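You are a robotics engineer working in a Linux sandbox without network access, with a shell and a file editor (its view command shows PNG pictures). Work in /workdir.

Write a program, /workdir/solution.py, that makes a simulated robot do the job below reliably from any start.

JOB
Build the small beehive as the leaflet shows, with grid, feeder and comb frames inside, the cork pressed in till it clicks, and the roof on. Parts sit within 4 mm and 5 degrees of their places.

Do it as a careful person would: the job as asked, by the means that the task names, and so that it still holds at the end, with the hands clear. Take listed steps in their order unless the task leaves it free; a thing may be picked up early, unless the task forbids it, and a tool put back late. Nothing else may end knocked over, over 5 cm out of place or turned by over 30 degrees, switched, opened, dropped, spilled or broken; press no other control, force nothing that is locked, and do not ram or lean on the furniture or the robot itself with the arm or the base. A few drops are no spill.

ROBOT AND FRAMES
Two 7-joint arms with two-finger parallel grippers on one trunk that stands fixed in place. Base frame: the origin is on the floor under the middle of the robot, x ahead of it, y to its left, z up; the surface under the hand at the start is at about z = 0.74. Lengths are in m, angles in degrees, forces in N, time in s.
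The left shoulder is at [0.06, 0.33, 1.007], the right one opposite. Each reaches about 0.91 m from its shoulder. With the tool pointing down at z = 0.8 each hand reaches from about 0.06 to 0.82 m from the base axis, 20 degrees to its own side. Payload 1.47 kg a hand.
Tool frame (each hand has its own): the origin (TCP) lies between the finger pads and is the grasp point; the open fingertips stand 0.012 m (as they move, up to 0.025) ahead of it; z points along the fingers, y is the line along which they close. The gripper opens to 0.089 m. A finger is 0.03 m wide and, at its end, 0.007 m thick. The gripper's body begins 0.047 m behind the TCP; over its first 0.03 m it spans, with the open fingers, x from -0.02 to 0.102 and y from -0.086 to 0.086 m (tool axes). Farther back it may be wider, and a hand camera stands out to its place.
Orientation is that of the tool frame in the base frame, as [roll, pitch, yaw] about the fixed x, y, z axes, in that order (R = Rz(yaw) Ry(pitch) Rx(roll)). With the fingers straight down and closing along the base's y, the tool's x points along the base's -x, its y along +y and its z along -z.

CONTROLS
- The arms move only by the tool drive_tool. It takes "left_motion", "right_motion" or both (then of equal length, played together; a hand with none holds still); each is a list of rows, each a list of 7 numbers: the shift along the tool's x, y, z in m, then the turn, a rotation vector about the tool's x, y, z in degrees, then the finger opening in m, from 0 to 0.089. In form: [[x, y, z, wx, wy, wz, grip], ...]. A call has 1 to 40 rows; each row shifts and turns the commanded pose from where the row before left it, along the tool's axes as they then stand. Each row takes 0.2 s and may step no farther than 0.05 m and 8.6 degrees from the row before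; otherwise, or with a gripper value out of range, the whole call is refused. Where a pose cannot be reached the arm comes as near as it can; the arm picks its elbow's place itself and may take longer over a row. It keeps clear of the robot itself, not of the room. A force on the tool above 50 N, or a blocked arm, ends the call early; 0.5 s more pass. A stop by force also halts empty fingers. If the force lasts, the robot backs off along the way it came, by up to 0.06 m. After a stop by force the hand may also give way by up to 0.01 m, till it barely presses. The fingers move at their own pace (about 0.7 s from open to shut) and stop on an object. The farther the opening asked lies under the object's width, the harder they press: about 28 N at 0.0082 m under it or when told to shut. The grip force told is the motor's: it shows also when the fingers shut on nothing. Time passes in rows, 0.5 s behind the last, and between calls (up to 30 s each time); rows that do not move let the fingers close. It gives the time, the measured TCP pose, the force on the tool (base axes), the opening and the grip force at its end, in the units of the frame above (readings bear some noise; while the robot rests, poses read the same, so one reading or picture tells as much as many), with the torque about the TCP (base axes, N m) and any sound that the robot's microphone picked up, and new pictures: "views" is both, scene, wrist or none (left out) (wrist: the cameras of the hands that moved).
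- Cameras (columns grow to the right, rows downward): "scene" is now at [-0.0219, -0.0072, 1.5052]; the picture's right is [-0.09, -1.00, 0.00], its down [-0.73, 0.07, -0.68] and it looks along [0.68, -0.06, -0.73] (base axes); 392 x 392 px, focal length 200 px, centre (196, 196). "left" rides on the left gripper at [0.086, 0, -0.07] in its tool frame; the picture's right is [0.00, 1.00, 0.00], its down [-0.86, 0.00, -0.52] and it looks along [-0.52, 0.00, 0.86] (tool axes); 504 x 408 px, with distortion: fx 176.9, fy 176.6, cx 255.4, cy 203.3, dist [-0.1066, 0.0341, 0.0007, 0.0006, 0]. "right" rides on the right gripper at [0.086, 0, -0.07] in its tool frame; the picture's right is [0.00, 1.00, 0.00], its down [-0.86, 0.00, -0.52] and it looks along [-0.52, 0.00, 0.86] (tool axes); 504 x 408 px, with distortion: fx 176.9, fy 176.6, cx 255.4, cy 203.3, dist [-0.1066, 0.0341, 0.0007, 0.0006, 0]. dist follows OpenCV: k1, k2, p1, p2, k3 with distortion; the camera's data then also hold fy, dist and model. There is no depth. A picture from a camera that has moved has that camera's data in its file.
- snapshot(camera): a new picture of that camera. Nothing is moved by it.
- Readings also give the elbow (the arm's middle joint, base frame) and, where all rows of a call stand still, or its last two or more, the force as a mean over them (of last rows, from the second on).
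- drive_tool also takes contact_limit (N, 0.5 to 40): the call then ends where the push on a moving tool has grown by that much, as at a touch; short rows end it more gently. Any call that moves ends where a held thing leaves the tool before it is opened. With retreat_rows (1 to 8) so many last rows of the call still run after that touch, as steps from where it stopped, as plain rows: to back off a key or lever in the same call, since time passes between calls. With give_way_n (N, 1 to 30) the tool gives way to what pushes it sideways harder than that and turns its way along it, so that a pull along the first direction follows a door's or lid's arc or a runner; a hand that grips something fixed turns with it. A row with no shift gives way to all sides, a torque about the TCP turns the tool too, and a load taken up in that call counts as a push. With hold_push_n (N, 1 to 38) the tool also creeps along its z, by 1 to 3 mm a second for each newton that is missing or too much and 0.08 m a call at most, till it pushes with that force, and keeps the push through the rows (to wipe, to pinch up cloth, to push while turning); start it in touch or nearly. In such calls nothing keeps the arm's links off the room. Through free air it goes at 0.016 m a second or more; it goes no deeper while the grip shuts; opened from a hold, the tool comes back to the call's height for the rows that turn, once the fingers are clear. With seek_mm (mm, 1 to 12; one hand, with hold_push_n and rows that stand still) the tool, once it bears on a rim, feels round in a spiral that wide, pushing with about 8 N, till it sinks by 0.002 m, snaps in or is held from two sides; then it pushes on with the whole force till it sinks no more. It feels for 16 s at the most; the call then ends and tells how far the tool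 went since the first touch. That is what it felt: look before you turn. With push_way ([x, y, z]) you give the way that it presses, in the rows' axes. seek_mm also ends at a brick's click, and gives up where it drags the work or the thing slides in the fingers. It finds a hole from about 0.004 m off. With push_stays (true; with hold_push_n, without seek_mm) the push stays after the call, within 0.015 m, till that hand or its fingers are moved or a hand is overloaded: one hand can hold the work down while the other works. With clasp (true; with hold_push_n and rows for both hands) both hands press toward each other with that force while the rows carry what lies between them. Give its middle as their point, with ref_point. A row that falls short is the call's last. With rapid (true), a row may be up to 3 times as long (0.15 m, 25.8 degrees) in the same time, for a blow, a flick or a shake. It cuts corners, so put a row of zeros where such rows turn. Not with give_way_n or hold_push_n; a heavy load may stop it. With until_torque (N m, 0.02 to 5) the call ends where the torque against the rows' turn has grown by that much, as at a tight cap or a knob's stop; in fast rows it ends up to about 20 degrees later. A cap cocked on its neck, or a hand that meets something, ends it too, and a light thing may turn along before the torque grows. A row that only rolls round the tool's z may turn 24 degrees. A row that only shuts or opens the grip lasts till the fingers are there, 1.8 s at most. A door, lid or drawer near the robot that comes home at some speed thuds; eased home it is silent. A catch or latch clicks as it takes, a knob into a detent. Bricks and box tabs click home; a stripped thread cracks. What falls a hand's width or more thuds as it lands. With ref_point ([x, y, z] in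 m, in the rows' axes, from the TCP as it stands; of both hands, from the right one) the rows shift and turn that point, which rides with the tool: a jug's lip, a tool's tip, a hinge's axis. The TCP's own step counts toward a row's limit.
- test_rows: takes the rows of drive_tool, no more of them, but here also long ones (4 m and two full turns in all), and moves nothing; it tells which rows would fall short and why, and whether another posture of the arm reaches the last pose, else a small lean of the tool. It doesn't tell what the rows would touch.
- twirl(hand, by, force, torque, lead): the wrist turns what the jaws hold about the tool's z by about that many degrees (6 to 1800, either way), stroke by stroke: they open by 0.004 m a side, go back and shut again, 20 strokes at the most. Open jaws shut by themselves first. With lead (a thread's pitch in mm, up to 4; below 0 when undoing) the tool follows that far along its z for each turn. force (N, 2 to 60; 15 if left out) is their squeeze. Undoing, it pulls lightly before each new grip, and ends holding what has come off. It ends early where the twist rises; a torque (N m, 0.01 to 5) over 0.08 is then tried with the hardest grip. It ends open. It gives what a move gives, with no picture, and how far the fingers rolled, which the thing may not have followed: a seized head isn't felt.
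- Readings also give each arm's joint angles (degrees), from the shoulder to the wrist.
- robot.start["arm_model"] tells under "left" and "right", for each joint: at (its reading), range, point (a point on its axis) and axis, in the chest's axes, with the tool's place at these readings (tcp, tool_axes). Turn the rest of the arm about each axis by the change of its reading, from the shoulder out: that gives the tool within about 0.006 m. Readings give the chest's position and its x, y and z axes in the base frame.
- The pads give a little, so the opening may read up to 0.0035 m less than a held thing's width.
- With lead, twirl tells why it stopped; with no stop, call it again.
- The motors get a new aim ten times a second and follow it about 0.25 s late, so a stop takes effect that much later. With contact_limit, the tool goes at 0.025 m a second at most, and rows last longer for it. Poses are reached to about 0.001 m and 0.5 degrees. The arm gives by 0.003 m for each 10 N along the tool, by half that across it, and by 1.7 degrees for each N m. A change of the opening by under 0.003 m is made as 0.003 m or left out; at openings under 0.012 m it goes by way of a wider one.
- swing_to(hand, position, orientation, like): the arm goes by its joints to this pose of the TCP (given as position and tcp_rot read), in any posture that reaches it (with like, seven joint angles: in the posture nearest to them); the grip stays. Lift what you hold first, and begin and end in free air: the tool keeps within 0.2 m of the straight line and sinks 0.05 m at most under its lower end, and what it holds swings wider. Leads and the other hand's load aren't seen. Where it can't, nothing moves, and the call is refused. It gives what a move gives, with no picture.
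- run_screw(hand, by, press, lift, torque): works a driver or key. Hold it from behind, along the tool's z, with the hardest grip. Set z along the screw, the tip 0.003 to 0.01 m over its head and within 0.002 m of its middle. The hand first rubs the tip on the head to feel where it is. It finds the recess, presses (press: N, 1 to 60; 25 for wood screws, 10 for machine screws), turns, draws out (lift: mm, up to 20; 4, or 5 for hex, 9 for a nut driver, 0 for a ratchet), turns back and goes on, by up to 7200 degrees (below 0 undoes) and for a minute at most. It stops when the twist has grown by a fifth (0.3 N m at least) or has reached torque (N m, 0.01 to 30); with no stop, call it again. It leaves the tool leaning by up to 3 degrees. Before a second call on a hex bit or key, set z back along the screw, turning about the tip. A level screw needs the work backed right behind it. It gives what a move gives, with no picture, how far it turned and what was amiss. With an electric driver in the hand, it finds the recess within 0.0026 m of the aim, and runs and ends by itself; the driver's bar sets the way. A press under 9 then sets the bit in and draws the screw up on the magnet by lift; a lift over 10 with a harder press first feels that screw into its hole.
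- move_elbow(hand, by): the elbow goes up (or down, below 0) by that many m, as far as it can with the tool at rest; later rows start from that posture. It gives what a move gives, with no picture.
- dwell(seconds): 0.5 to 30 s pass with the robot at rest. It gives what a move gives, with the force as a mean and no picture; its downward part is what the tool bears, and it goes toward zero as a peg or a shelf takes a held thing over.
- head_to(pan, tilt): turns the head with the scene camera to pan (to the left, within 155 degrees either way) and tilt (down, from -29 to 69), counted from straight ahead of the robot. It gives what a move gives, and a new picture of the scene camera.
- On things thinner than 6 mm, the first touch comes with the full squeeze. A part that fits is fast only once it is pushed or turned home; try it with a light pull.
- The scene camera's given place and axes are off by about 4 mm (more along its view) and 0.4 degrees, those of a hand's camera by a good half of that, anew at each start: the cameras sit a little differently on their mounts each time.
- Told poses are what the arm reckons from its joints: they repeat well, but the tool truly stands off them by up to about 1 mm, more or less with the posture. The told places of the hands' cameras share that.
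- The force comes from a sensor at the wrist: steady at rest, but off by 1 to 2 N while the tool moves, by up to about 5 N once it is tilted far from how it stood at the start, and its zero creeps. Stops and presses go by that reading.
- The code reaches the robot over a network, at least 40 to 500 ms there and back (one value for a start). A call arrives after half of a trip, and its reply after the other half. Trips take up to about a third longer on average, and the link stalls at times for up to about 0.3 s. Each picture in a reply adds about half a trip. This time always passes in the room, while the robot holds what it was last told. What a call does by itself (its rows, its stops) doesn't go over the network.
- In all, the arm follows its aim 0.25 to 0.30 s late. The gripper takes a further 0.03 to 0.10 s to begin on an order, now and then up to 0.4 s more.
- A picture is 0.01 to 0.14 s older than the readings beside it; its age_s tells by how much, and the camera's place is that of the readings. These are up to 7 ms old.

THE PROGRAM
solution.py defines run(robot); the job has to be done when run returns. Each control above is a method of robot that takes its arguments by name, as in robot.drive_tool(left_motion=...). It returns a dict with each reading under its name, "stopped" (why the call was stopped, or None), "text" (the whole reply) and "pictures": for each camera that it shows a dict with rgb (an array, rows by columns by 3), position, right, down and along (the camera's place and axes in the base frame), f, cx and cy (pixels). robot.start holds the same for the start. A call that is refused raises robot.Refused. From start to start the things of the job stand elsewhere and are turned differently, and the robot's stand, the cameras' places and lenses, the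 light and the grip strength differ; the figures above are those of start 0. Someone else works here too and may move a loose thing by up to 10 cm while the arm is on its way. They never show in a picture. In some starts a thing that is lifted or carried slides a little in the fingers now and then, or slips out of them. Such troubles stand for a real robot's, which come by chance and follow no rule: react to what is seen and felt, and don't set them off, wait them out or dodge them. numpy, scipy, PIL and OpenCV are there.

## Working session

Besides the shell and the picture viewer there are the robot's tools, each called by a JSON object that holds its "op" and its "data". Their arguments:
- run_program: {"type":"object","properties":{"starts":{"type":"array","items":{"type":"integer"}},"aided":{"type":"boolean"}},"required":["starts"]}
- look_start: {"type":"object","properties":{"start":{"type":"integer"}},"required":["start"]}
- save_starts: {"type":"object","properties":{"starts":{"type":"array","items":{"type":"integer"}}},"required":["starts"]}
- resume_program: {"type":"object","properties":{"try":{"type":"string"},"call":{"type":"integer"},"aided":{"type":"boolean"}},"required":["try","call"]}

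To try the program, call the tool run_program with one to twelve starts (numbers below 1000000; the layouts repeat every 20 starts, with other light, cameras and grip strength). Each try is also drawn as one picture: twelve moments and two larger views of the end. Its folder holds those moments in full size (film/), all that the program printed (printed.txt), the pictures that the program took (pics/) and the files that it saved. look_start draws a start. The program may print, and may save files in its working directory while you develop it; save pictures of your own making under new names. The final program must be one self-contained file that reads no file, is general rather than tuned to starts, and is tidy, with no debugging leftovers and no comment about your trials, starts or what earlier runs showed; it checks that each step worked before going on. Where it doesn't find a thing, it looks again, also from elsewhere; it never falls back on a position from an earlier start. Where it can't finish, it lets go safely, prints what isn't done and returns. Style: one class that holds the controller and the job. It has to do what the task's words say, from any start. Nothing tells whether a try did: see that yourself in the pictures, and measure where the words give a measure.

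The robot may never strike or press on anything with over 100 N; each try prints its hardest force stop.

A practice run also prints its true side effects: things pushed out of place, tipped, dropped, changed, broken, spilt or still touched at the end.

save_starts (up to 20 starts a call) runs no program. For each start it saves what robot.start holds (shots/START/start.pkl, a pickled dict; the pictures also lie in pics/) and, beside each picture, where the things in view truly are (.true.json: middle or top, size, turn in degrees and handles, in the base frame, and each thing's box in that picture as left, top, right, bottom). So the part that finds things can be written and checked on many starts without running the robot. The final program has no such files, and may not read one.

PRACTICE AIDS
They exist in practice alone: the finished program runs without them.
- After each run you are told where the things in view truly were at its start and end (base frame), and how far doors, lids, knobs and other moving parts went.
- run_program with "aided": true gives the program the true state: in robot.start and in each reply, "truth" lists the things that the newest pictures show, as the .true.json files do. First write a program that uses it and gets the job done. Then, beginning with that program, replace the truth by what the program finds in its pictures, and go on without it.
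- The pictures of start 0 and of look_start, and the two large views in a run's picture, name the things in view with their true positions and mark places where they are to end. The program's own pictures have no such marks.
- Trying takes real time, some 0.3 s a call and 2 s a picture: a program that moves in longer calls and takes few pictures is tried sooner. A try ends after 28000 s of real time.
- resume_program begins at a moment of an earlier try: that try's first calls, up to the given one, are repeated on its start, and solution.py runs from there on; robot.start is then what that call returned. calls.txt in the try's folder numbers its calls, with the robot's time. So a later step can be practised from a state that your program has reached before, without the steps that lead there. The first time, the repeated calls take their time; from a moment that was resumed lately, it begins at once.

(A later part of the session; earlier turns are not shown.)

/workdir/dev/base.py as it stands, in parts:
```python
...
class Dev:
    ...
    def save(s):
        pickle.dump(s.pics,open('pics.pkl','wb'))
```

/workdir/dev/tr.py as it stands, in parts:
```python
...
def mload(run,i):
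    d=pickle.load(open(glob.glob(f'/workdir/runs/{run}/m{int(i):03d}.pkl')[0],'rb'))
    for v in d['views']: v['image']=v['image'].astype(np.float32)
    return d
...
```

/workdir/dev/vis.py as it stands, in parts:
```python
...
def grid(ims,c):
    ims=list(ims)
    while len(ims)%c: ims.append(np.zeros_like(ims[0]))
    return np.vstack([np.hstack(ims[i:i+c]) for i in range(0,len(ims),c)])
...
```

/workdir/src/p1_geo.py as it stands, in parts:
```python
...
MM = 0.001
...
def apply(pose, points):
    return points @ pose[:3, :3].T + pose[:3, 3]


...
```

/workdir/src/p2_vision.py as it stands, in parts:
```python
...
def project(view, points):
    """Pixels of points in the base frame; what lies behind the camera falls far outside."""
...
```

```bash
cd /workdir && cat dev/hook.py dev/build.sh dev/sm.sh dev/ed.py dev/tr.py dev/mv.py dev/zm.py dev/big.py
```

```text
# ===== dev logging =====
import pickle, time, traceback, os
np.set_printoptions(suppress=True,linewidth=200)
_LOG=open('log.txt','w'); _N=[0]; _T=[0.0]; _B=[None]; _M=[0]
def log(*a): _LOG.write(f'[{_N[0]} {_T[0]:.0f}s] '+' '.join(str(x) for x in a)+'\n'); _LOG.flush()
def p6(T): return '('+' '.join(f'{v:.1f}' for v in np.r_[T[:3,3]*1000,Rotation.from_matrix(T[:3,:3]).as_rotvec(degrees=True)])+')'
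def _wrap(name,after=None,before=None):
    if not hasattr(HiveBuilder,name): return
    f=getattr(HiveBuilder,name)
    def g(self,*a,**k):
        _B[0]=self
        c=before(self,*a,**k) if before else None
        r=f(self,*a,**k)
        if after: after(self,r,c,*a,**k)
        return r
    setattr(HiveBuilder,name,g)
class _Robot:
    def __init__(s,r): s._r=r; s.start=r.start; s.Refused=r.Refused
    def __getattr__(s,n):
        def f(**k):
            _N[0]+=1
            try: r=getattr(s._r,n)(**k)
            except s.Refused as e: log('REFUSED',n,e); raise
            _T[0]=r.get('time_s',_T[0])
            h=k.get('hand') or ('left' if 'left_motion' in k else 'right' if 'right_motion' in k else None)
            odd=[l for l in r['text'].split('\n') if l and not l.startswith(('left_','right_','chest','head pan','time_s','left joints allow','right joints allow'))]
            if h: log('   .',n[:5],h[0],len(k.get(h+'_motion',[])),{a:b for a,b in k.items() if np.isscalar(b) and a!='hand'} or '',r[h+'_position'],'F',r[h+'_force'],'M',r[h+'_moment'],'w',r[h+'_grip_width'])
            if r['stopped'] or (odd and n not in('snapshot','head_to')): log('   . !' if len(odd)==1 and 'as much as was asked' in odd[0] else '  !',' / '.join(odd).replace('; the commanded pose now lies on the row\'s line, as far along as the tool got','')[:500],[x for x in r if x not in s.start and not x.startswith(('left','right','stopped'))])
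            if n=='snapshot': _X.setdefault('truth',[]).append(r.get('truth') or [])
            return r
        return f
_X={}
def _pack(views): return [{**{k:v for k,v in w.items() if k not in('likeness','image')},'image':np.clip(w['image']+.5,0,255).astype(np.uint8)} for w in views]
def _state(s): return {k:__import__('copy').deepcopy(v) for k,v in vars(s).items() if k not in('robot','reading')}
_ag=agreement; _S={}
def agreement(views,name,poses):
    r=_ag(views,name,poses); _S[name]=r; return r
def _m_after(s,r,c,names,views,*a,**k):
    _M[0]+=1
    pickle.dump({'views':_pack(views),'before':c,'after':_state(s),'names':names,'reading':{k:v for k,v in s.reading.items() if k!='pictures'},'args':(a,k)},open(f'm{_M[0]:03d}.pkl','wb'))
    log(f' m{_M[0]}',''.join(v['camera'][0] for v in views),*[f'| {n} {_S.get(n) or 0:.2f} {p6(inverse(c["poses"][n])@s.poses[n])}' for n in names])
_wrap('measure',_m_after,lambda s,*a,**k:_state(s))
def _f_after(s,r,c,name,views,*a,**k):
    if _X.get('fv') is not views:
        _X['fv']=views; _M[0]+=1; pickle.dump({'views':_pack(views),'before':c,'after':_state(s),'names':[name],'args':(a,k),'reading':{k:v for k,v in s.reading.items() if k!='pictures'}},open(f'm{_M[0]:03d}.pkl','wb'))
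    log(f' find m{_M[0]}',name,r,p6(s.poses[name]@shift(*model(name)['middle'])) if r else '',f'{_ag(views,name,s.poses) or 0:.2f}' if r else '')
_wrap('find',_f_after,lambda s,*a,**k:_state(s))
_wrap('calibrate',lambda s,r,c,v:log(' mounts',*[p6(m) for m in s.mounts.values()]))
_wrap('lower',lambda s,r,c,h,n,seat,*a,**k:log(' lower',n,'from',c,'to',p6(inverse(seat)@s.poses[n]),'F',s.reading[h+'_force']),lambda s,h,n,seat,*a,**k:p6(inverse(seat)@s.poses[n]))
_TN={'hive floor':'hive','yellow hive wall':'yellow wall','blue hive wall':'blue wall','white hive wall':'white wall','red queen grid':'grid','comb frame':'frame','green entrance gate':'gate','bee feeder':'feeder','inner cover':'cover','hive roof':'roof','cork':'cork'}
def _truth(s,n,place):
    th=sum(_X.get('truth',[])[-2:],[]); H=[t for t in th if t['name']=='hive floor']; P=[t for t in th if _TN.get(t['name'])==kind(n)]
    if not H or not P: return '-'
    h=s.poses['hive'].copy(); h[:3,3]=np.array(H[0]['centre'])-h[:3,:3]@model('hive')['middle']; h[2,3]=TABLE
    t=min(P,key=lambda t:length(np.array(t['centre'])-middle(n,s.poses[n])))
    return f"{((apply(inverse(h@place),np.array(t['centre']))-model(n)['middle'])*1000).round(1)} yaw {(t['yaw']-H[0]['yaw']+45)%90-45:.0f} tilt {t.get('tilt')}"
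_wrap('in_place',lambda s,r,c,n,place,slack=1:log('INPLACE' if slack>1 else ' seated',n,r,p6(inverse(s.poses['hive']@place)@s.poses[n]),'truth',_truth(s,n,place)))
_wrap('take',lambda s,r,c,n,g:log(' took',n,'w',s.width(g.hand),'force',s.reading[g.hand+'_grasp_force']))
def _step(s,step,*a):
    log('STEP',step,'cpu',round(time.process_time())); pickle.dump(_state(s),open(f'state{_N[0]}.pkl','wb'))
_wrap('install',None,_step)
_pm=plan_move
def plan_move(name,poses,place,*a,**k):
    p=_pm(name,poses,place,*a,**k)
    if 'far' in _X: _X['far'].append(f'{p.cost:.1f}'+(' |' if name=='roof' else '')); return p
    log(' plan',name,f'{p.cost:.1f}',*[f'{g.hand} w{g.width*1000:.0f} lean{g.lean} {p6(g.pose)}' for g in p.grips]); return p
_tf=too_far
def too_far(p):
    _X['far']=[]; r=_tf(p); log(' too_far',r,*_X.pop('far')); return r
_si=Setback.__init__
def _sinit(self,*a): _si(self,*a); log('SETBACK',*a)
Setback.__init__=_sinit
RESUME=None
def run(robot):
    b=HiveBuilder(_Robot(robot))
    if RESUME:
        vars(b).update(pickle.loads(RESUME)); HiveBuilder.survey=lambda s:None; globals()['too_far']=lambda p:()
    try: b.run()
    except Exception: log(traceback.format_exc()); print(traceback.format_exc()[-600:])
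    log('END',b.built,'cpu',round(time.process_time()))
#!/bin/bash
# build.sh dev [statefile] | final
cd /workdir
python3 - "$@" <<'P'
import sys,glob
s='\n\n'.join(open(f).read() for f in sorted(glob.glob('src/p*.py')))
if sys.argv[1]=='dev':
    s+=open('dev/hook.py').read()
    if len(sys.argv)>2: s+='\nRESUME=%r\n'%open(sys.argv[2],'rb').read()
compile(s,'solution.py','exec')
open('solution.py','w').write(s); print(len(s.split('\n')),'lines')
P
#!/bin/bash
# short summary of run logs
for d in "$@"; do echo "== $d"; grep -E 'SETBACK|REFUSED|END|too_far|Trace|Error|  ! |INPLACE.*False' $d/log.txt | grep -v '\. !' | cut -c1-230; grep ' lower ' $d/log.txt | awk '{print $4($5=="wall"?$6:$5)}' | sed 's/from//' | uniq -c | awk '{printf "%s:%s ",$2,$1}'; echo; done
"""tiny edit helper: sub(file, old, new)"""
import re
def path(f): 
    import glob
    return glob.glob(f'/workdir/src/p{f}*.py')[0] if isinstance(f,int) else f
def sub(f,old,new):
    p=path(f); s=open(p).read()
    assert s.count(old)==1,(s.count(old),old)
    open(p,'w').write(s.replace(old,new))
def fun(f,name,new):
    """replace a function or method by name"""
    p=path(f); L=open(p).read().split('\n')
    i=[k for k,l in enumerate(L) if re.match(rf'\s{{0,4}}def {name}\(',l)]; assert len(i)==1,(name,i); i=i[0]
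    ind=len(L[i])-len(L[i].lstrip()); j=i+1
    while j<len(L) and (not L[j].strip() or len(L[j])-len(L[j].lstrip())>ind): j+=1
    if new:
        while not L[j-1].strip(): j-=1
    open(p,'w').write('\n'.join(L[:i]+(new.strip('\n').split('\n') if new else [])+L[j:]))
"""dev helpers: load the sources, truth poses"""
import sys,glob,json,pickle,time
sys.path.insert(0,'/workdir/dev')
import vis
for f in sorted(glob.glob('/workdir/src/p*.py')): exec(compile(open(f).read(),f,'exec'))
NAMES={'hive floor':'hive','yellow hive wall':'yellow wall','blue hive wall':'blue wall','white hive wall':'white wall','red queen grid':'grid','comb frame':'frame','green entrance gate':'gate','bee feeder':'feeder','inner cover':'cover','hive roof':'roof','cork':'cork','panel board':'rack','leaflet':'leaflet'}
def truth_poses(things):
    out={};seen=set();cnt={}
    for t in things:
        k=(t['name'],tuple(t['centre']))
        if k in seen or t['name'] not in NAMES: continue
        seen.add(k); n=NAMES[t['name']]
        if n in('white wall','frame'): cnt[n]=cnt.get(n,0)+1; n+=f' {cnt[n]}'
        R=turn('z',t['yaw'])
        if n=='leaflet': R=R@shift(0,-0.018,0)@turn('x',-30)
        if n=='gate':
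            if t['tilt'] in(90,83): continue
            R=R@turn('x',t['tilt'])
        out[n]=shift(*t['centre'])@R@shift(*-model(n)['middle'])
    return out
def shot(s):
    d=pickle.load(open(f'/workdir/shots/{s}/start.pkl','rb'))
    th=sum([json.load(open(f'/workdir/shots/{s}/pics/000_{c}.true.json'))['things'] for c in('scene','right','left')],[])
    tools={}
    for h in HANDS:
        T=shift(*d[h+'_position']); T[:3,:3]=Rotation.from_euler('xyz',d[h+'_tcp_rot'],degrees=True).as_matrix(); tools[h]=T
    V=[make_view(c,p,[(tools[h],hand_boxes(0.089)[:-2] if h==c else hand_boxes(0.089)) for h in HANDS]) for c,p in d['pictures'].items()]
    return V,truth_poses(th)
def overlay(v,poses,f=2,names=None,crop=None):
    im=vis.up(np.clip(v['image'],0,255).astype(np.uint8),f); pts=[]
    for n in names or poses:
        e=visible_edges(v,n,poses); u=project(v,apply(poses[n],e[:,0])); pts+=list(u)
        for a in u:
            x,y=np.round((a+0.5)*f-0.5).astype(int); im[y:y+1+(f>2),x:x+1+(f>2)]=(255,0,255)
    if crop:
        c=((np.min(pts,0)+np.max(pts,0))/2*f).astype(int) if pts else np.array([250*f,200*f]); w,h=crop; x=np.clip(c[0]-w//2,0,im.shape[1]-w); y=np.clip(c[1]-h//2,0,im.shape[0]-h); im=im[y:y+h,x:x+w]
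    return im if v['camera']=='scene' else im[::-1,::-1]
def p6(T): return np.round(np.r_[T[:3,3]*1000,Rotation.from_matrix(T[:3,:3]).as_rotvec(degrees=True)],1)
np.set_printoptions(suppress=True,linewidth=170)
def pic_view(p):
    c=p['cam']; W=p.get('widths',{h:0.089 for h in HANDS})
    return make_view(c,p,[(p['tools'][h],hand_boxes(W[h])[:-2] if h==c else hand_boxes(W[h])) for h in HANDS])
def survey(run,n=9):
    P=vis.load(run)[:n]
    return [pic_view(p) for p in P],truth_poses(sum([p['truth'] or [] for p in P],[]))
def mload(run,i):
    d=pickle.load(open(glob.glob(f'/workdir/runs/{run}/m{int(i):03d}.pkl')[0],'rb'))
    for v in d['views']: v['image']=v['image'].astype(np.float32)
    return d
class _R: start={}; Refused=Exception
def builder(d,which='before'):
    import copy
    b=HiveBuilder(_R); vars(b).update(copy.deepcopy(d[which])); b.reading=d['reading']; return b
"""mv.py run i j ... : overlays of logged measurements -> view/a.png"""
from tr import *
import os
ims=[]; f=int(os.environ.get('F',2)); raw=os.environ.get('RAW')
for i in sys.argv[2:]:
    d=mload(sys.argv[1],i); P=d['after']['poses']
    for v in d['views'][-int(os.environ.get('N',2)):]:
        if raw: im=v['image'].astype(np.uint8); im=im if v['camera']=='scene' else im[::-1,::-1]; ims.append(cv2.resize(im,(504,408))); continue
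        im=overlay(v,P,f,[n for n in d['names'] if n in P])
        n=d['names'][0]; u=project(v,middle(n,P[n])[None])[0] if n in P else np.array([250,200])
        if v['camera']!='scene': u=np.array([504,408])-u
        w,h=700,560; x=int(np.clip(u[0]*f-w/2,0,im.shape[1]-w)); y=int(np.clip(u[1]*f-h/2,0,im.shape[0]-h)); ims.append(im[y:y+h,x:x+w])
vis.save('a',vis.grid(ims,min(len(ims),3 if raw else 2)))
"""zm.py run:i:view:name[:f] ... : zoomed overlays"""
from tr import *
ims=[]
for a in sys.argv[1:]:
    r,i,k,n,*f=a.split(':'); d=mload(r,i); P=d['after']['poses']
    ims.append(overlay(d['views'][int(k)],P,int(f[0]) if f else 6,n.split(','),(900,640)))
vis.save('a',vis.grid(ims,min(2,len(ims))))
"""big.py run i [view] : full overlays"""
from tr import *
d=mload(sys.argv[1],sys.argv[2]); P=d['after']['poses']
V=d['views'] if len(sys.argv)<4 else [d['views'][int(a)] for a in sys.argv[3:]]
f=3 if len(V)==1 else 2
vis.save('a',vis.grid([cv2.resize(overlay(v,P,3,[n for n in d['names'] if n in P]),(504*f,408*f),interpolation=cv2.INTER_AREA) for v in V],min(2,len(V))))
```

```bash
cd /workdir && cat dev/ba2.py; ls runs/012_start1 | head -50; du -sh runs/*; df -h . | tail -1
```

```text
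"""joint fit of plane offsets (global), calibration (per run), object poses, per-view noise"""
from tr import *
import re, scipy.sparse as sp, scipy.sparse.linalg as spl
class Sys:
    def __init__(s): s.idx={}; s.pri=[]; s.I=[];s.J=[];s.V=[];s.b=[];s.w=[];s.n=0;s.tag=[]
    def cols(s,key,pri):
        if key not in s.idx: s.idx[key]=np.arange(len(s.pri),len(s.pri)+len(pri)); s.pri+=list(pri)
        return s.idx[key]
    def put(s,rows,cols,vals): r,c=np.broadcast_arrays(rows+s.n,cols); s.I.append(r.ravel()); s.J.append(c.ravel()); s.V.append(vals.ravel())
    def solve(s):
        A=sp.csr_matrix((np.concatenate(s.V),(np.concatenate(s.I),np.concatenate(s.J))),shape=(s.n,len(s.pri)))@sp.diags(np.array(s.pri)); b=np.concatenate(s.b); w=np.concatenate(s.w); x=np.zeros(A.shape[1])
        for sc in (3,1,.5,.4,.4):
            t=w/(1+((b-A@x)/sc)**2); H=(A.T@sp.diags(t)@A+sp.eye(A.shape[1])).tocsc(); x=spl.spsolve(H,A.T@(t*b))
        r=b-A@x; s.x=x*np.array(s.pri); s.info=H.diagonal(); s.r=r; s.wt=w; print('rms %.3f med %.3f'%((w@r**2/w.sum())**.5,np.median(np.abs(r))))
    def get(s,k): return s.x[s.idx[k]]
def plane(kd,p,n):
    a=int(np.abs(n).argmax())
    if abs(n[a])<0.999 or (kd=='cork' and a<2): return (kd,'r',round(p[2]/MM),0)
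    sym=a<2 and not (kd in('yellow wall','blue wall') and abs(p[a])<0.09 and a==0) and not (kd=='hive' and p[1]<-0.0751) and kd!='rack' and not(kd=='gate' and a==1)
    return (kd,'xyz'[a],round((abs(p[a]) if sym else p[a])/MM,1),int(round(n[a]*(np.sign(p[a]) if sym else 1))))
def build(data,dims=1.0,base=(0,0,0),noise=(0.01,0.001),bright=0):
    S=Sys()
    for run,obs in data.items():
        for vi,(v,key,pose,free,e,miss,wt,sl,pol) in enumerate(obs):
            pts=apply(pose,e[:,0]); R=np.arange(len(e))[:,None]
            S.put(R,S.cols((run,'obj',key),free),levers(pose,pts,sl))
            L=-levers(v['pose'],pts,sl)
            S.put(R,S.cols((run,'mount',v['camera']),spread(5,1)),L); S.put(R,S.cols((run,'view',v['id']),spread(*noise)),L)
            S.put(R,S.cols((run,'base',v['camera']),np.array(base)*MM),-sl)
            S.put(R,S.cols((run,'bright',v['camera']),[bright]),pol)
            for j in(2,3):
                c=np.array([S.cols(('dim',plane(kind(key[0]),p,n)),[dims*MM])[0] for p,n in zip(e[:,0],e[:,j])])
                S.put(R[:,0],c,((e[:,j]@pose[:3,:3].T)*sl).sum(1))
            S.b.append(miss); S.w.append(wt); S.n+=len(e); S.tag+=[key[0]]*len(e)
    S.solve(); return S
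def observe(v,w,Q,P,n,key,free):
    """v told view, w registered view, Q registered poses, P linearisation poses"""
    e=visible_edges(w,n,Q)
    if len(e)<20 or (agreement([w],n,Q) or 0)<0.6: return []
    pts,sl,m,wt=match_edges(w,e,Q[n],2); k=(np.abs(m)<1.5)&(wt>0.1)
    px=project(w,pts); al=unit(project(w,apply(Q[n],e[:,0]+1e-5*e[:,1]))-px); ac=al[:,::-1]*[1,-1]; t=px+ac*m[:,None]
    a,b=(sample(v['image'],(t+s*1.5*ac)[:,None])[:,0].sum(1)+30 for s in(-1,1))
    miss=((t-project(v,apply(P[n],e[:,0])))*ac).sum(1)
    return [({x:v[x] for x in('pose','camera','id')},key,P[n],free,e[k],miss[k],wt[k],sl[k],((a-b)/(a+b))[k])]
def collect(run):
    L=open(f'../runs/{run}/log.txt').read(); last=None; ids=[1]
    for i,c,n,a in re.findall(r' m(\d+) (lr|rl) \| ([a-z ]+\d?) [01]\.\d\d \([^)]*\) \| hive (\S+) [^|]*\n',L):
        if n!=last and float(a)>0.75: ids.append(int(i)); last=n
    obs=[]; P0={}
    for i in ids:
        d=mload(run,i); P=d['after']['poses']; V=d['views']
        if i==1:
            st=pickle.load(open(sorted(glob.glob(f'../runs/{run}/state*'),key=lambda s:int(re.findall(r'\d+',s)[-1]))[0],'rb')); P=st['poses']; V=[{**v,'pose':v['pose']@st['mounts'][v['camera']]} for v in V[1:]]
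            P0={n:P[n] for n in ('rack','cover','roof')}
        names=['hive','rack','cover','roof']; P={**P,**P0}
        for j,v in enumerate(V):
            v['id']=(i,j)
            Q,s=fit_edges([v],P,[([n],P[n],spread((1,1,0),(0,0,.3))) for n in names],{v['camera']:spread(3,0.5)},(4,3,3,2,2,2))
            w={**v,'pose':v['pose']@s[v['camera']]}
            for n in names: obs+=observe(v,w,Q,P,n,(n,i if n=='hive' else 0),spread((9,9,0),(0,0,3)))
    return obs
def report(S,data,dims=False):
    for run in data:
        print(' ',run,*[f"{c[0]} {p6(nudge(S.get((run,'mount',c))))} {(S.get((run,'base',c))/MM).round(1)} {S.get((run,'bright',c)).round(2)}" for c in HANDS])
    if dims:
        D=sorted((k[1] for k in S.idx if k[0]=='dim'))
        for kd in sorted({d[0] for d in D}): print(kd,*[f"{d[1]}{d[2]:g}{'+-'[d[3]<0]}:{S.get(('dim',d))[0]/MM:.1f}" for d in D if d[0]==kd and S.info[S.idx['dim',d][0]]>25])
if __name__=='__main__':
    data={r:collect(r) for r in sys.argv[1:]}; pickle.dump(data,open('/tmp/ba.pkl','wb'))
    for kw in (dict(dims=0),dict(dims=0,bright=1),dict(dims=0,base=(3,3,3)),dict(dims=1),dict(dims=1,base=(3,3,3),bright=1),dict(dims=1,base=(3,3,3),bright=1,noise=(0.3,0.05))):
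        print(kw,end=' '); S=build(data,**kw); report(S,data,kw['dims'] and 'noise' in kw)
calls.txt
film
film.png
log.txt
m001.pkl
m002.pkl
m003.pkl
m004.pkl
m005.pkl
m006.pkl
m007.pkl
m008.pkl
m009.pkl
m010.pkl
m011.pkl
m012.pkl
m013.pkl
m014.pkl
m015.pkl
m016.pkl
m017.pkl
m018.pkl
m019.pkl
m020.pkl
m021.pkl
m022.pkl
m023.pkl
m024.pkl
m025.pkl
m026.pkl
m027.pkl
m028.pkl
m029.pkl
m030.pkl
m031.pkl
m032.pkl
m033.pkl
m034.pkl
m035.pkl
m036.pkl
m037.pkl
m038.pkl
m039.pkl
m040.pkl
m041.pkl
m042.pkl
m043.pkl
m044.pkl
m045.pkl
m046.pkl
924K	runs/002_start1
16M	runs/003_start6
13M	runs/004_start1
11M	runs/004_start10
4.1M	runs/004_start13
12M	runs/004_start6
51M	runs/005_start1
27M	runs/006_start18
12M	runs/007_start11
12M	runs/007_start19
12M	runs/007_start2
12M	runs/007_start4
12M	runs/007_start9
47M	runs/008_start6
3.2M	runs/009_start6
66M	runs/010_start6
104M	runs/011_start6
219M	runs/012_start1
456M	runs/012_start2
230M	runs/012_start8
/dev/vda        252G  2.8G   79G   4% /
```

```bash
cd /workdir && grep -E 'STEP|seated|INPLACE|SETBACK' runs/012_start1/log.txt | cut -c1-170 | head -60
```

```text
[25 50s] STEP yellow wall cpu 27
[46 111s]  seated yellow wall False (-0.6 0.9 118.4 0.3 -0.1 -0.2) truth [  1.4  -0.5 117. ] yaw 0 tilt 1
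[52 117s]  seated yellow wall False (-1.2 1.5 117.4 0.4 -0.1 -0.3) truth [  1.1   0.5 116. ] yaw 0 tilt 1
[58 122s]  seated yellow wall False (0.3 0.8 120.3 0.0 0.1 -0.3) truth [  2.3  -0.2 119. ] yaw 0 tilt 1
[64 128s]  seated yellow wall False (0.2 1.0 120.3 0.4 -1.0 0.1) truth [  1.1  -0.5 118. ] yaw 0 tilt 1
[70 133s]  seated yellow wall False (0.2 0.6 122.3 0.5 0.2 0.1) truth [  2.3  -1.2 119. ] yaw 0 tilt 1
[76 139s]  seated yellow wall False (-1.3 1.5 112.2 -0.4 0.8 0.0) truth [  1.4   1.7 111. ] yaw 0 tilt 1
[82 144s]  seated yellow wall False (2.1 1.2 119.5 -0.2 -0.5 -0.2) truth [  4.7   0.6 119. ] yaw 0 tilt 1
[88 150s]  seated yellow wall False (-0.0 -1.7 123.0 -0.1 -0.7 0.3) truth [  2.3  -2.2 120. ] yaw 0 tilt 1
[94 158s]  seated yellow wall False (-1.8 0.7 67.4 -0.6 1.1 0.0) truth [ 1.8  0.7 66. ] yaw 0 tilt 1
[100 166s]  seated yellow wall True (1.0 -0.9 1.2 -0.9 0.1 0.0) truth [0.1 0.2 0. ] yaw 0 tilt 1
[106 177s] INPLACE yellow wall True (-2.5 -0.5 0.2 -0.0 0.0 0.0) truth [ 0.3 -0.8  0. ] yaw 0 tilt 0
[106 177s] STEP blue wall cpu 36
[129 216s]  seated blue wall False (-0.4 0.3 119.2 -0.0 0.3 -0.0) truth [  1.1  -1.4 119. ] yaw 0 tilt 1
[135 221s]  seated blue wall False (0.2 0.5 119.1 0.2 -0.2 0.0) truth [  1.1  -1.4 119. ] yaw 1 tilt 1
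[141 227s]  seated blue wall False (0.2 0.6 119.3 0.2 -0.0 0.0) truth [  1.   -1.4 119. ] yaw 1 tilt 1
[147 233s]  seated blue wall False (-0.6 0.7 117.3 0.4 0.1 0.1) truth [  1.1  -1.4 117. ] yaw 1 tilt 1
[153 238s]  seated blue wall False (0.7 0.8 119.4 -0.0 -0.5 -0.0) truth [  2.   -1.2 119. ] yaw 0 tilt 1
[159 244s]  seated blue wall False (-1.3 1.5 115.4 0.3 0.5 0.0) truth [  0.8  -0.5 115. ] yaw 0 tilt 1
[165 250s]  seated blue wall False (0.9 2.3 120.1 0.1 -0.2 0.1) truth [  2.6   0.1 120. ] yaw 0 tilt 1
[171 256s]  seated blue wall False (-0.5 -1.9 120.2 0.1 -0.2 0.2) truth [  0.4  -3.6 120. ] yaw 0 tilt 1
[177 267s]  seated blue wall True (-1.5 0.2 -0.3 -0.2 0.0 -0.1) truth [ 1.6 -0.2  0. ] yaw 0 tilt 1
[182 275s] INPLACE blue wall True (-1.5 -0.4 -0.3 0.0 -0.1 0.0) truth [ 0.7 -1.4  0. ] yaw 0 tilt 0
[182 275s] STEP white wall 1 cpu 42
[206 324s]  seated white wall 1 False (-4.5 0.2 -2.2 0.3 1.0 0.1) truth [0.7 0.4 0. ] yaw 0 tilt 0
[212 329s]  seated white wall 1 False (-5.2 0.9 -1.3 -0.1 1.2 -1.9) truth [-0.1  0.4  1. ] yaw 0 tilt 1
[218 334s]  seated white wall 1 False (-4.7 -0.6 2.9 -0.7 0.5 -1.8) truth [-0.1 -0.4  3. ] yaw 0 tilt 1
[224 339s]  seated white wall 1 False (-3.1 -0.2 3.4 -0.5 1.2 -1.3) truth [ 0.6 -0.1  3. ] yaw 0 tilt 1
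[230 344s]  seated white wall 1 False (-3.3 -1.4 9.1 -0.4 0.2 -0.0) truth [ 0.6  0.1 10. ] yaw 0 tilt 2
[236 348s]  seated white wall 1 True (-3.5 -0.5 1.5 -0.5 1.3 -1.3) truth [0.3 0.1 1. ] yaw 0 tilt 1
[242 360s] INPLACE white wall 1 True (0.1 0.4 -1.1 -0.0 0.1 0.1) truth [1.1 1.2 0. ] yaw 0 tilt 0
[242 360s] STEP white wall 2 cpu 45
[266 410s]  seated white wall 2 True (2.3 -0.4 -1.7 0.0 -1.4 1.4) truth [0.5 0.6 0. ] yaw 0 tilt 0
[272 422s] INPLACE white wall 2 True (-0.0 0.2 -0.6 -0.0 -0.0 -0.1) truth [0.5 0.6 0. ] yaw 0 tilt 0
[272 422s] STEP grid cpu 47
[295 466s]  seated grid False (-2.0 0.6 59.9 -0.1 0.6 -0.1) truth [-1.1  0.4 59.5] yaw 0 tilt 0
[301 473s]  seated grid True (1.1 0.5 0.5 -0.2 -0.4 -0.0) truth [0.  0.7 0.5] yaw 0 tilt 0
[307 485s] INPLACE grid True (0.3 0.7 0.3 -0.1 0.2 -0.0) truth [ 0.   0.7 -0.5] yaw 0 tilt 0
[307 485s] STEP feeder cpu 50
[331 535s]  seated feeder False (-5.0 1.7 -2.2 0.2 5.0 -0.3) truth [ 1.2 -0.4  0. ] yaw 0 tilt 0
[337 541s] SETBACK the feeder or the hive is not where it should be
[364 602s]  seated feeder False (-6.9 0.8 -2.6 -0.0 8.0 -0.1) truth [ 1.2 -0.3  0. ] yaw 1 tilt 0
[370 608s] SETBACK the feeder or the hive is not where it should be
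[397 669s]  seated feeder False (-12.7 -0.4 -2.5 -0.1 15.2 -0.2) truth [ 4.3 -0.6  0. ] yaw 0 tilt 1
[403 674s]  seated feeder False (7.8 -1.2 8.3 -0.1 -9.6 -0.2) truth [ 2.3 -0.8  7. ] yaw 0 tilt 10
[409 681s] SETBACK the feeder or the hive is not where it should be
[436 741s] SETBACK the feeder or the hive is not where it should be
[437 744s] SETBACK the left hand cannot rise
```

```bash
cd /workdir && grep -E ' m[0-9]+ ' runs/012_start1/log.txt | cut -c1-190 | sed -n 8,48p
```

```text
[25 50s]  find m1 gate True (426.2 415.2 754.4 -77.6 87.4 115.9) 0.86
[28 82s]  m2 l | yellow wall 0.93 (-1.3 0.9 -0.0 0.0 0.0 0.0)
[31 86s]  m3 l | yellow wall 0.91 (-0.0 0.4 -0.0 0.0 0.0 -0.0)
[41 105s]  m4 lr | yellow wall 0.84 (-1.8 1.0 0.5 0.6 0.7 -0.0) | hive 0.96 (-1.2 1.4 0.0 0.0 0.0 -0.1)
[46 111s]  m5 lr | yellow wall 0.83 (-2.0 0.6 0.5 0.4 0.7 -0.0) | hive 0.96 (-0.1 -0.0 0.0 0.0 0.0 -0.0)
[52 117s]  m6 lr | yellow wall 0.83 (-1.9 0.8 0.5 0.5 0.7 0.0) | hive 0.96 (0.5 -0.4 0.0 0.0 0.0 0.1)
[58 122s]  m7 lr | yellow wall 0.82 (-1.6 0.3 0.4 0.2 0.6 0.0) | hive 0.97 (0.1 -0.3 0.0 0.0 0.0 -0.0)
[64 128s]  m8 lr | yellow wall 0.79 (-1.7 0.3 0.8 0.2 0.4 0.0) | hive 0.97 (0.2 -0.9 0.0 0.0 0.0 0.3)
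[70 133s]  m9 lr | yellow wall 0.77 (-1.8 0.2 1.0 0.1 0.5 -0.0) | hive 0.97 (-0.1 0.1 0.0 0.0 0.0 0.0)
[76 139s]  m10 lr | yellow wall 0.87 (-1.6 0.4 -0.7 0.3 -0.1 0.0) | hive 0.97 (-0.4 -1.7 0.0 0.0 0.0 0.1)
[82 144s]  m11 lr | yellow wall 0.82 (-1.7 0.4 0.6 0.2 0.6 -0.0) | hive 0.97 (0.5 -0.4 0.0 0.0 0.0 0.2)
[88 150s]  m12 lr | yellow wall 0.76 (-2.1 0.3 0.8 0.2 0.6 -0.0) | hive 0.97 (-0.2 -0.0 0.0 0.0 0.0 -0.0)
[94 158s]  m13 lr | yellow wall 0.84 (-3.1 0.5 1.6 0.2 1.0 -0.0) | hive 0.96 (-0.0 -0.4 0.0 0.0 0.0 -0.3)
[100 166s]  m14 lr | yellow wall 0.74 (2.7 -0.5 -0.6 -0.3 -0.1 -0.0) | hive 0.70 (3.0 -2.5 0.0 0.0 0.0 -0.2)
[104 170s]  m15 lr | yellow wall 0.87 (-2.3 -0.7 0.2 -0.0 0.0 0.0) | hive 0.97 (0.2 -0.2 0.0 0.0 0.0 0.0)
[111 189s]  m16 l | blue wall 0.94 (-0.7 -0.4 -0.0 0.0 0.0 -0.1)
[114 193s]  m17 l | blue wall 0.89 (-0.5 -0.4 -0.0 0.0 0.0 0.1)
[124 211s]  m18 lr | blue wall 0.86 (-0.2 0.8 0.6 0.5 0.1 -0.0) | hive 0.92 (0.5 -2.1 0.0 0.0 0.0 0.0)
[129 216s]  m19 lr | blue wall 0.85 (0.3 0.3 2.0 0.2 -0.3 -0.0) | hive 0.91 (-0.3 0.1 0.0 0.0 0.0 -0.0)
[135 221s]  m20 lr | blue wall 0.86 (0.5 0.4 1.4 0.2 -0.0 -0.0) | hive 0.92 (0.0 0.2 0.0 0.0 0.0 -0.0)
[141 227s]  m21 lr | blue wall 0.86 (0.3 0.3 1.2 0.2 0.1 -0.0) | hive 0.92 (0.0 0.0 0.0 0.0 0.0 -0.0)
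[147 233s]  m22 lr | blue wall 0.85 (0.2 0.3 1.4 0.2 0.1 -0.0) | hive 0.91 (0.3 -0.4 0.0 0.0 0.0 0.0)
[153 238s]  m23 lr | blue wall 0.84 (0.4 0.3 1.3 0.1 0.0 -0.0) | hive 0.91 (-0.2 -0.1 0.0 0.0 0.0 -0.0)
[159 244s]  m24 lr | blue wall 0.85 (0.1 0.3 1.4 0.2 0.2 -0.0) | hive 0.91 (-0.1 0.1 0.0 0.0 0.0 -0.0)
[165 250s]  m25 lr | blue wall 0.84 (0.2 0.1 2.0 0.1 -0.3 -0.0) | hive 0.92 (0.2 -0.1 0.0 0.0 0.0 -0.1)
[171 256s]  m26 lr | blue wall 0.85 (0.7 0.2 1.6 0.1 -0.2 -0.0) | hive 0.92 (0.2 0.2 0.0 0.0 0.0 -0.1)
[177 267s]  m27 lr | blue wall 0.91 (-0.1 -0.5 -0.0 -0.3 -0.1 0.0) | hive 0.91 (-0.1 0.3 0.0 0.0 0.0 0.1)
[181 270s]  m28 lr | blue wall 0.89 (-1.1 -0.6 -0.3 0.0 -0.1 -0.1) | hive 0.92 (0.2 -0.2 0.0 0.0 0.0 -0.1)
[188 290s]  m29 r | white wall 1 1.00 (0.2 -0.1 -0.0 0.0 0.0 0.2)
[191 294s]  m30 r | white wall 1 1.00 (-0.2 -0.3 -0.0 0.0 0.0 -0.1)
[201 313s]  m31 rl | white wall 1 0.93 (-0.4 0.1 0.6 -0.0 -0.6 -0.0) | hive 0.94 (0.9 0.2 0.0 0.0 0.0 0.0)
[206 324s]  m32 rl | white wall 1 0.93 (-1.1 -0.0 0.5 -0.0 0.3 -0.0) | hive 0.78 (-0.3 0.3 0.0 0.0 0.0 0.1)
[212 329s]  m33 rl | white wall 1 0.87 (-2.2 0.1 0.9 -0.0 1.4 -0.4) | hive 0.79 (-0.6 2.4 0.0 0.0 0.0 1.0)
[218 334s]  m34 rl | white wall 1 0.90 (-1.3 -0.5 0.8 -0.3 0.5 -0.2) | hive 0.81 (-0.7 2.8 0.0 0.0 0.0 1.2)
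[224 339s]  m35 rl | white wall 1 0.90 (-0.6 -0.4 0.2 -0.2 0.1 0.0) | hive 0.81 (2.0 1.3 0.0 0.0 0.0 1.3)
[230 344s]  m36 rl | white wall 1 0.95 (-1.4 -0.4 0.1 -0.2 0.3 0.2) | hive 0.87 (-0.2 0.5 0.0 0.0 0.0 1.6)
[236 348s]  m37 rl | white wall 1 0.93 (-0.3 -0.6 0.4 -0.3 0.2 -0.3) | hive 0.83 (-0.9 1.7 0.0 0.0 0.0 0.2)
[240 352s]  m38 rl | white wall 1 0.97 (0.0 -0.0 -1.1 -0.0 0.1 0.1) | hive 0.92 (0.4 -0.1 0.0 0.0 0.0 -0.0)
[248 376s]  m39 l | white wall 2 1.00 (-0.6 1.0 -0.0 0.0 0.0 -0.1)
[251 380s]  m40 l | white wall 2 1.00 (-0.3 0.3 -0.0 0.0 0.0 0.0)
[261 400s]  m41 lr | white wall 2 0.85 (-0.9 -0.1 1.5 -0.1 -0.4 -0.1) | hive 0.90 (1.0 0.8 0.0 0.0 0.0 -0.2)
```

```bash
cd /workdir/dev && export OMP_NUM_THREADS=1 OPENBLAS_NUM_THREADS=1 && python3 big.py 012_start1 19
```

```text
(no output)
```

View /workdir/view/a.png

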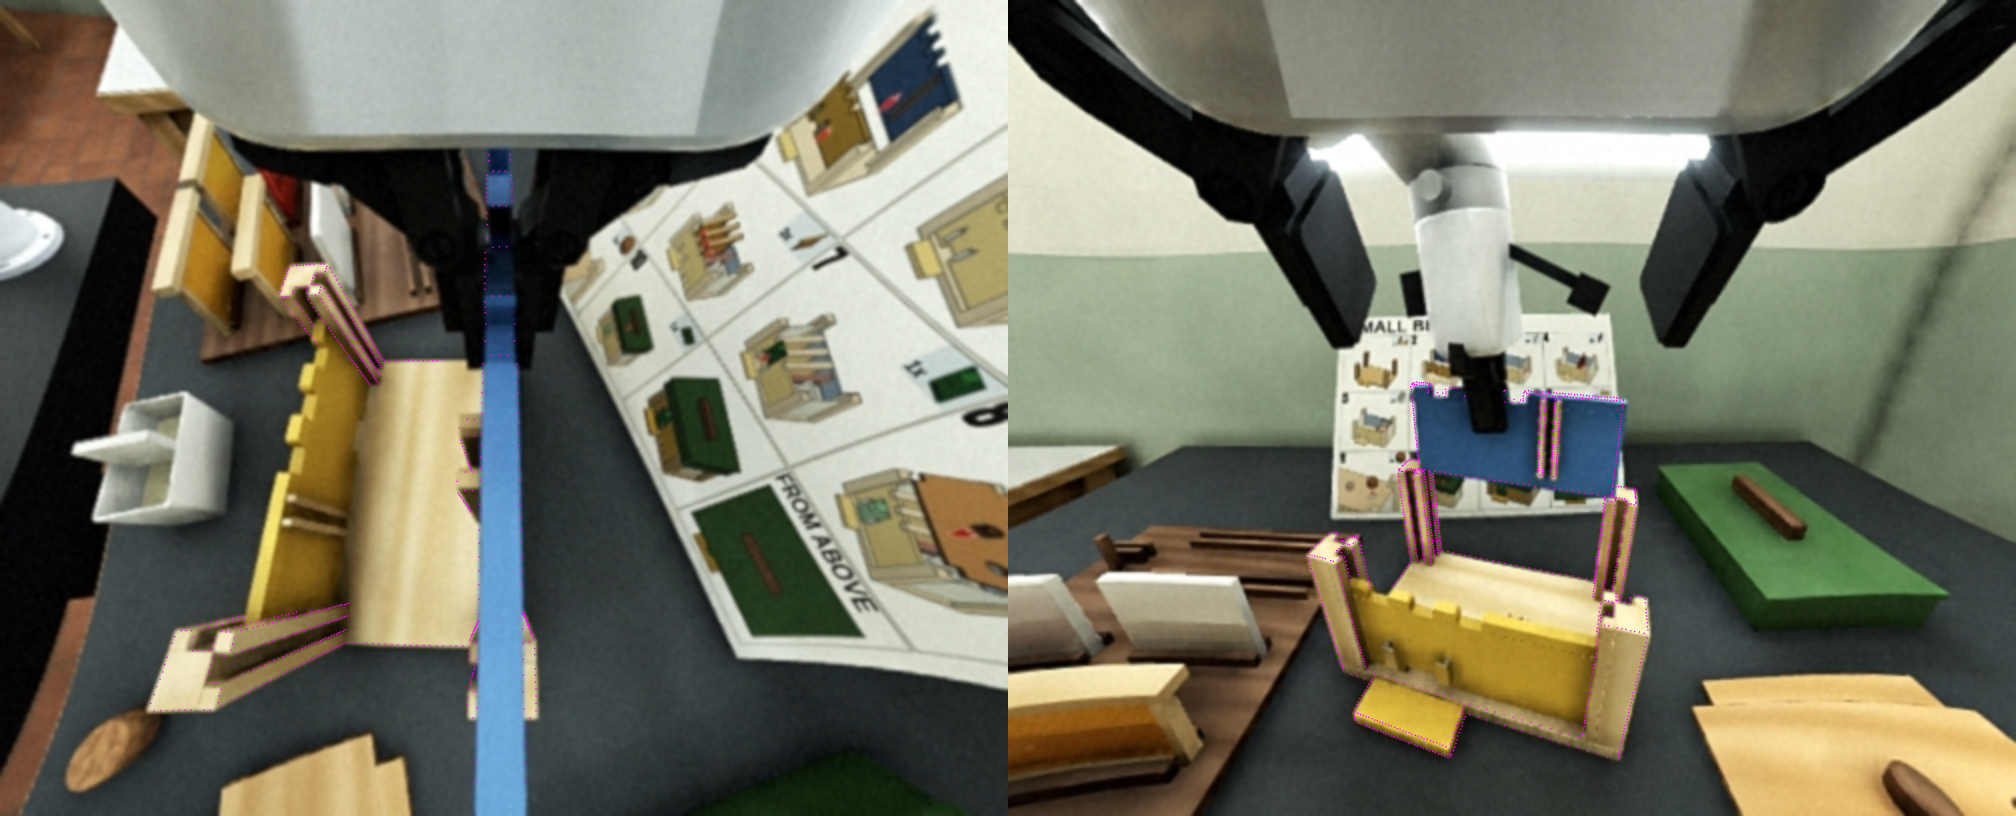

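```bash
cd /workdir && awk -F'[][ ]' '$2>=41 && $2<=182' runs/012_start1/log.txt | grep -B2 -E ' lower ' | grep -vE '^--|\. !' | sed -E "s/\{'contact_limit': 4\}//" | cut -c1-200 | head -44
```

```text
[44 111s]    . drive l 36  [0.482, -0.0936, 0.9503] F [0.0, 2.2, 0.9] M [-0.01, -0.02, -0.02] w 0.008
[44 111s]  lower yellow wall from (-0.6 0.1 124.0 -0.1 0.4 0.3) to (-0.8 0.6 118.6 -0.0 -0.1 -0.2) F [0.0, 2.2, 0.9]
[50 117s]    . drive l 36  [0.4818, -0.0936, 0.9493] F [-0.3, 0.3, -1.2] M [-0.05, -0.04, 0.01] w 0.008
[50 117s]  lower yellow wall from (-0.1 -0.8 124.0 -0.4 0.3 -0.2) to (-0.7 0.5 117.4 0.2 -0.0 -0.2) F [-0.3, 0.3, -1.2]
[56 122s]    . drive l 35  [0.4812, -0.095, 0.9525] F [-0.1, 0.7, -1.0] M [-0.04, 0.0, 0.0] w 0.008
[56 122s]  lower yellow wall from (0.0 -0.5 121.7 -0.2 0.2 0.2) to (0.2 -0.3 120.5 -0.1 0.0 -0.3) F [-0.1, 0.7, -1.0]
[62 128s]    . drive l 36  [0.4801, -0.0942, 0.9503] F [1.3, 0.2, -0.8] M [-0.07, -0.17, 0.11] w 0.008
[62 128s]  lower yellow wall from (-0.4 0.1 123.4 0.0 0.2 -0.3) to (-0.3 0.7 118.1 0.2 0.2 0.3) F [1.3, 0.2, -0.8]
[68 133s]    . drive l 36  [0.479, -0.0958, 0.9526] F [0.5, 0.4, -0.6] M [-0.09, -0.1, 0.07] w 0.008
[68 133s]  lower yellow wall from (0.0 0.1 123.8 -0.1 0.0 -0.0) to (-0.5 0.5 122.6 0.5 0.0 0.2) F [0.5, 0.4, -0.6]
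[74 139s]    . drive l 36  [0.48, -0.0948, 0.9446] F [-0.3, 0.3, -1.2] M [-0.05, -0.06, 0.01] w 0.008
[74 139s]  lower yellow wall from (0.3 -0.1 123.8 0.1 -0.4 -0.0) to (0.3 0.2 114.3 -0.3 0.1 0.2) F [-0.3, 0.3, -1.2]
[80 144s]    . drive l 32  [0.4785, -0.0966, 0.9515] F [-0.4, -0.2, 0.2] M [-0.19, 0.03, -0.02] w 0.008
[80 144s]  lower yellow wall from (1.1 0.6 119.4 0.0 -0.6 0.0) to (1.3 -0.5 119.1 -0.1 -0.3 -0.2) F [-0.4, -0.2, 0.2]
[86 150s]    . drive l 36  [0.4759, -0.094, 0.9534] F [0.1, 0.1, 0.3] M [0.11, -0.06, -0.02] w 0.008
[86 150s]  lower yellow wall from (-0.3 0.7 123.7 0.2 0.1 -0.2) to (0.3 -0.6 121.5 -0.3 0.2 0.3) F [0.1, 0.1, 0.3]
[92 158s]    . drive l 36  [0.4786, -0.0947, 0.8993] F [-1.1, 0.7, -1.4] M [0.02, -0.1, 0.01] w 0.008
[92 158s]  lower yellow wall from (-0.5 0.1 124.7 0.3 -0.1 0.3) to (-0.4 -0.6 69.0 -0.3 0.3 -0.2) F [-1.1, 0.7, -1.4]
[98 166s]    . drive l 20  [0.4748, -0.0951, 0.8332] F [-0.2, -0.4, -0.2] M [0.08, -0.08, 0.03] w 0.008
[98 166s]  lower yellow wall from (1.3 -0.4 73.5 0.2 -0.1 -0.2) to (-0.5 -0.4 1.3 0.1 0.4 -0.2) F [-0.2, -0.4, -0.2]
[127 216s]    . drive l 36  [0.5983, -0.1114, 0.9526] F [-0.2, 1.0, 0.1] M [-0.09, -0.04, 0.01] w 0.008
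[127 216s]  lower blue wall from (-0.7 0.1 125.0 0.2 -0.1 -0.1) to (-0.2 -0.1 119.4 -0.3 0.1 -0.0) F [-0.2, 1.0, 0.1]
[133 221s]    . drive l 36  [0.5981, -0.1112, 0.9521] F [-0.1, 1.3, -0.6] M [-0.04, -0.05, 0.02] w 0.008
[133 221s]  lower blue wall from (-0.1 -0.2 124.6 0.1 -0.0 0.0) to (-0.1 0.2 118.8 0.1 -0.0 0.0) F [-0.1, 1.3, -0.6]
[139 227s]    . drive l 36  [0.5982, -0.1112, 0.9524] F [-0.3, 0.5, -0.9] M [-0.02, -0.08, 0.03] w 0.008
[139 227s]  lower blue wall from (-0.3 0.0 123.7 -0.4 0.2 0.0) to (-0.0 -0.3 119.4 0.2 -0.1 0.0) F [-0.3, 0.5, -0.9]
[145 233s]    . drive l 36  [0.5981, -0.1108, 0.9504] F [0.5, 0.3, -0.1] M [0.02, -0.12, 0.02] w 0.008
[145 233s]  lower blue wall from (-0.3 -0.9 123.8 0.2 0.1 0.0) to (-0.3 1.4 117.3 0.3 0.1 0.0) F [0.5, 0.3, -0.1]
[151 238s]    . drive l 34  [0.5986, -0.1115, 0.9523] F [0.0, 1.0, -0.2] M [-0.05, -0.04, 0.03] w 0.008
[151 238s]  lower blue wall from (0.6 -0.2 121.0 0.4 0.1 0.1) to (-0.8 0.8 119.3 -0.0 -0.3 0.0) F [0.0, 1.0, -0.2]
[157 244s]    . drive l 36  [0.5989, -0.111, 0.9486] F [0.5, 0.3, -0.9] M [-0.06, -0.1, 0.06] w 0.008
[157 244s]  lower blue wall from (-0.5 0.6 123.8 0.4 -0.3 -0.1) to (0.2 1.3 115.4 0.3 0.3 -0.1) F [0.5, 0.3, -0.9]
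[163 250s]    . drive l 33  [0.5992, -0.1122, 0.9529] F [0.2, 1.1, 0.1] M [-0.08, -0.03, 0.03] w 0.008
[163 250s]  lower blue wall from (-0.6 0.6 120.4 0.0 -0.1 0.1) to (-0.2 0.2 119.9 0.0 -0.2 0.1) F [0.2, 1.1, 0.1]
[169 256s]    . drive l 36  [0.5961, -0.1103, 0.9533] F [0.0, 0.3, -0.4] M [-0.12, -0.02, 0.02] w 0.008
[169 256s]  lower blue wall from (-0.9 -0.2 123.5 0.0 0.4 0.1) to (0.8 0.3 120.5 0.1 -0.1 0.1) F [0.0, 0.3, -0.4]
[175 267s]    . drive l 36  [0.5992, -0.1111, 0.8334] F [-0.9, 0.8, 0.1] M [-0.09, -0.25, 0.0] w 0.008
[175 267s]  lower blue wall from (-1.0 0.3 123.7 -0.0 -0.0 0.2) to (-0.0 0.1 0.2 0.3 0.1 -0.0) F [-0.9, 0.8, 0.1]
```

```bash
cd /workdir/dev && export OMP_NUM_THREADS=1 && cat > z1.py <<'E'
from tr import *
ims=[]
for r,i,k,pt in (('012_start1',18,0,(-96,-62,135)),('012_start1',18,0,(96,-62,135)),('012_start1',31,0,(96,-62,135)),('012_start1',31,0,(96,62,135))):
    d=mload(r,i); P=d['after']['poses']; v=d['views'][k]
    u=project(v,apply(P['hive'],np.array([pt])*MM))[0].astype(int); x=np.clip(u[0]-35,0,504-70); y=np.clip(u[1]-35,0,408-70)
    ims.append(cv2.resize(v['image'].astype(np.uint8)[y:y+70,x:x+70],(420,420),interpolation=cv2.INTER_CUBIC)[::-1,::-1])
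vis.save('a',vis.grid(ims,4))
E
python3 z1.py
```

```text
(no output)
```

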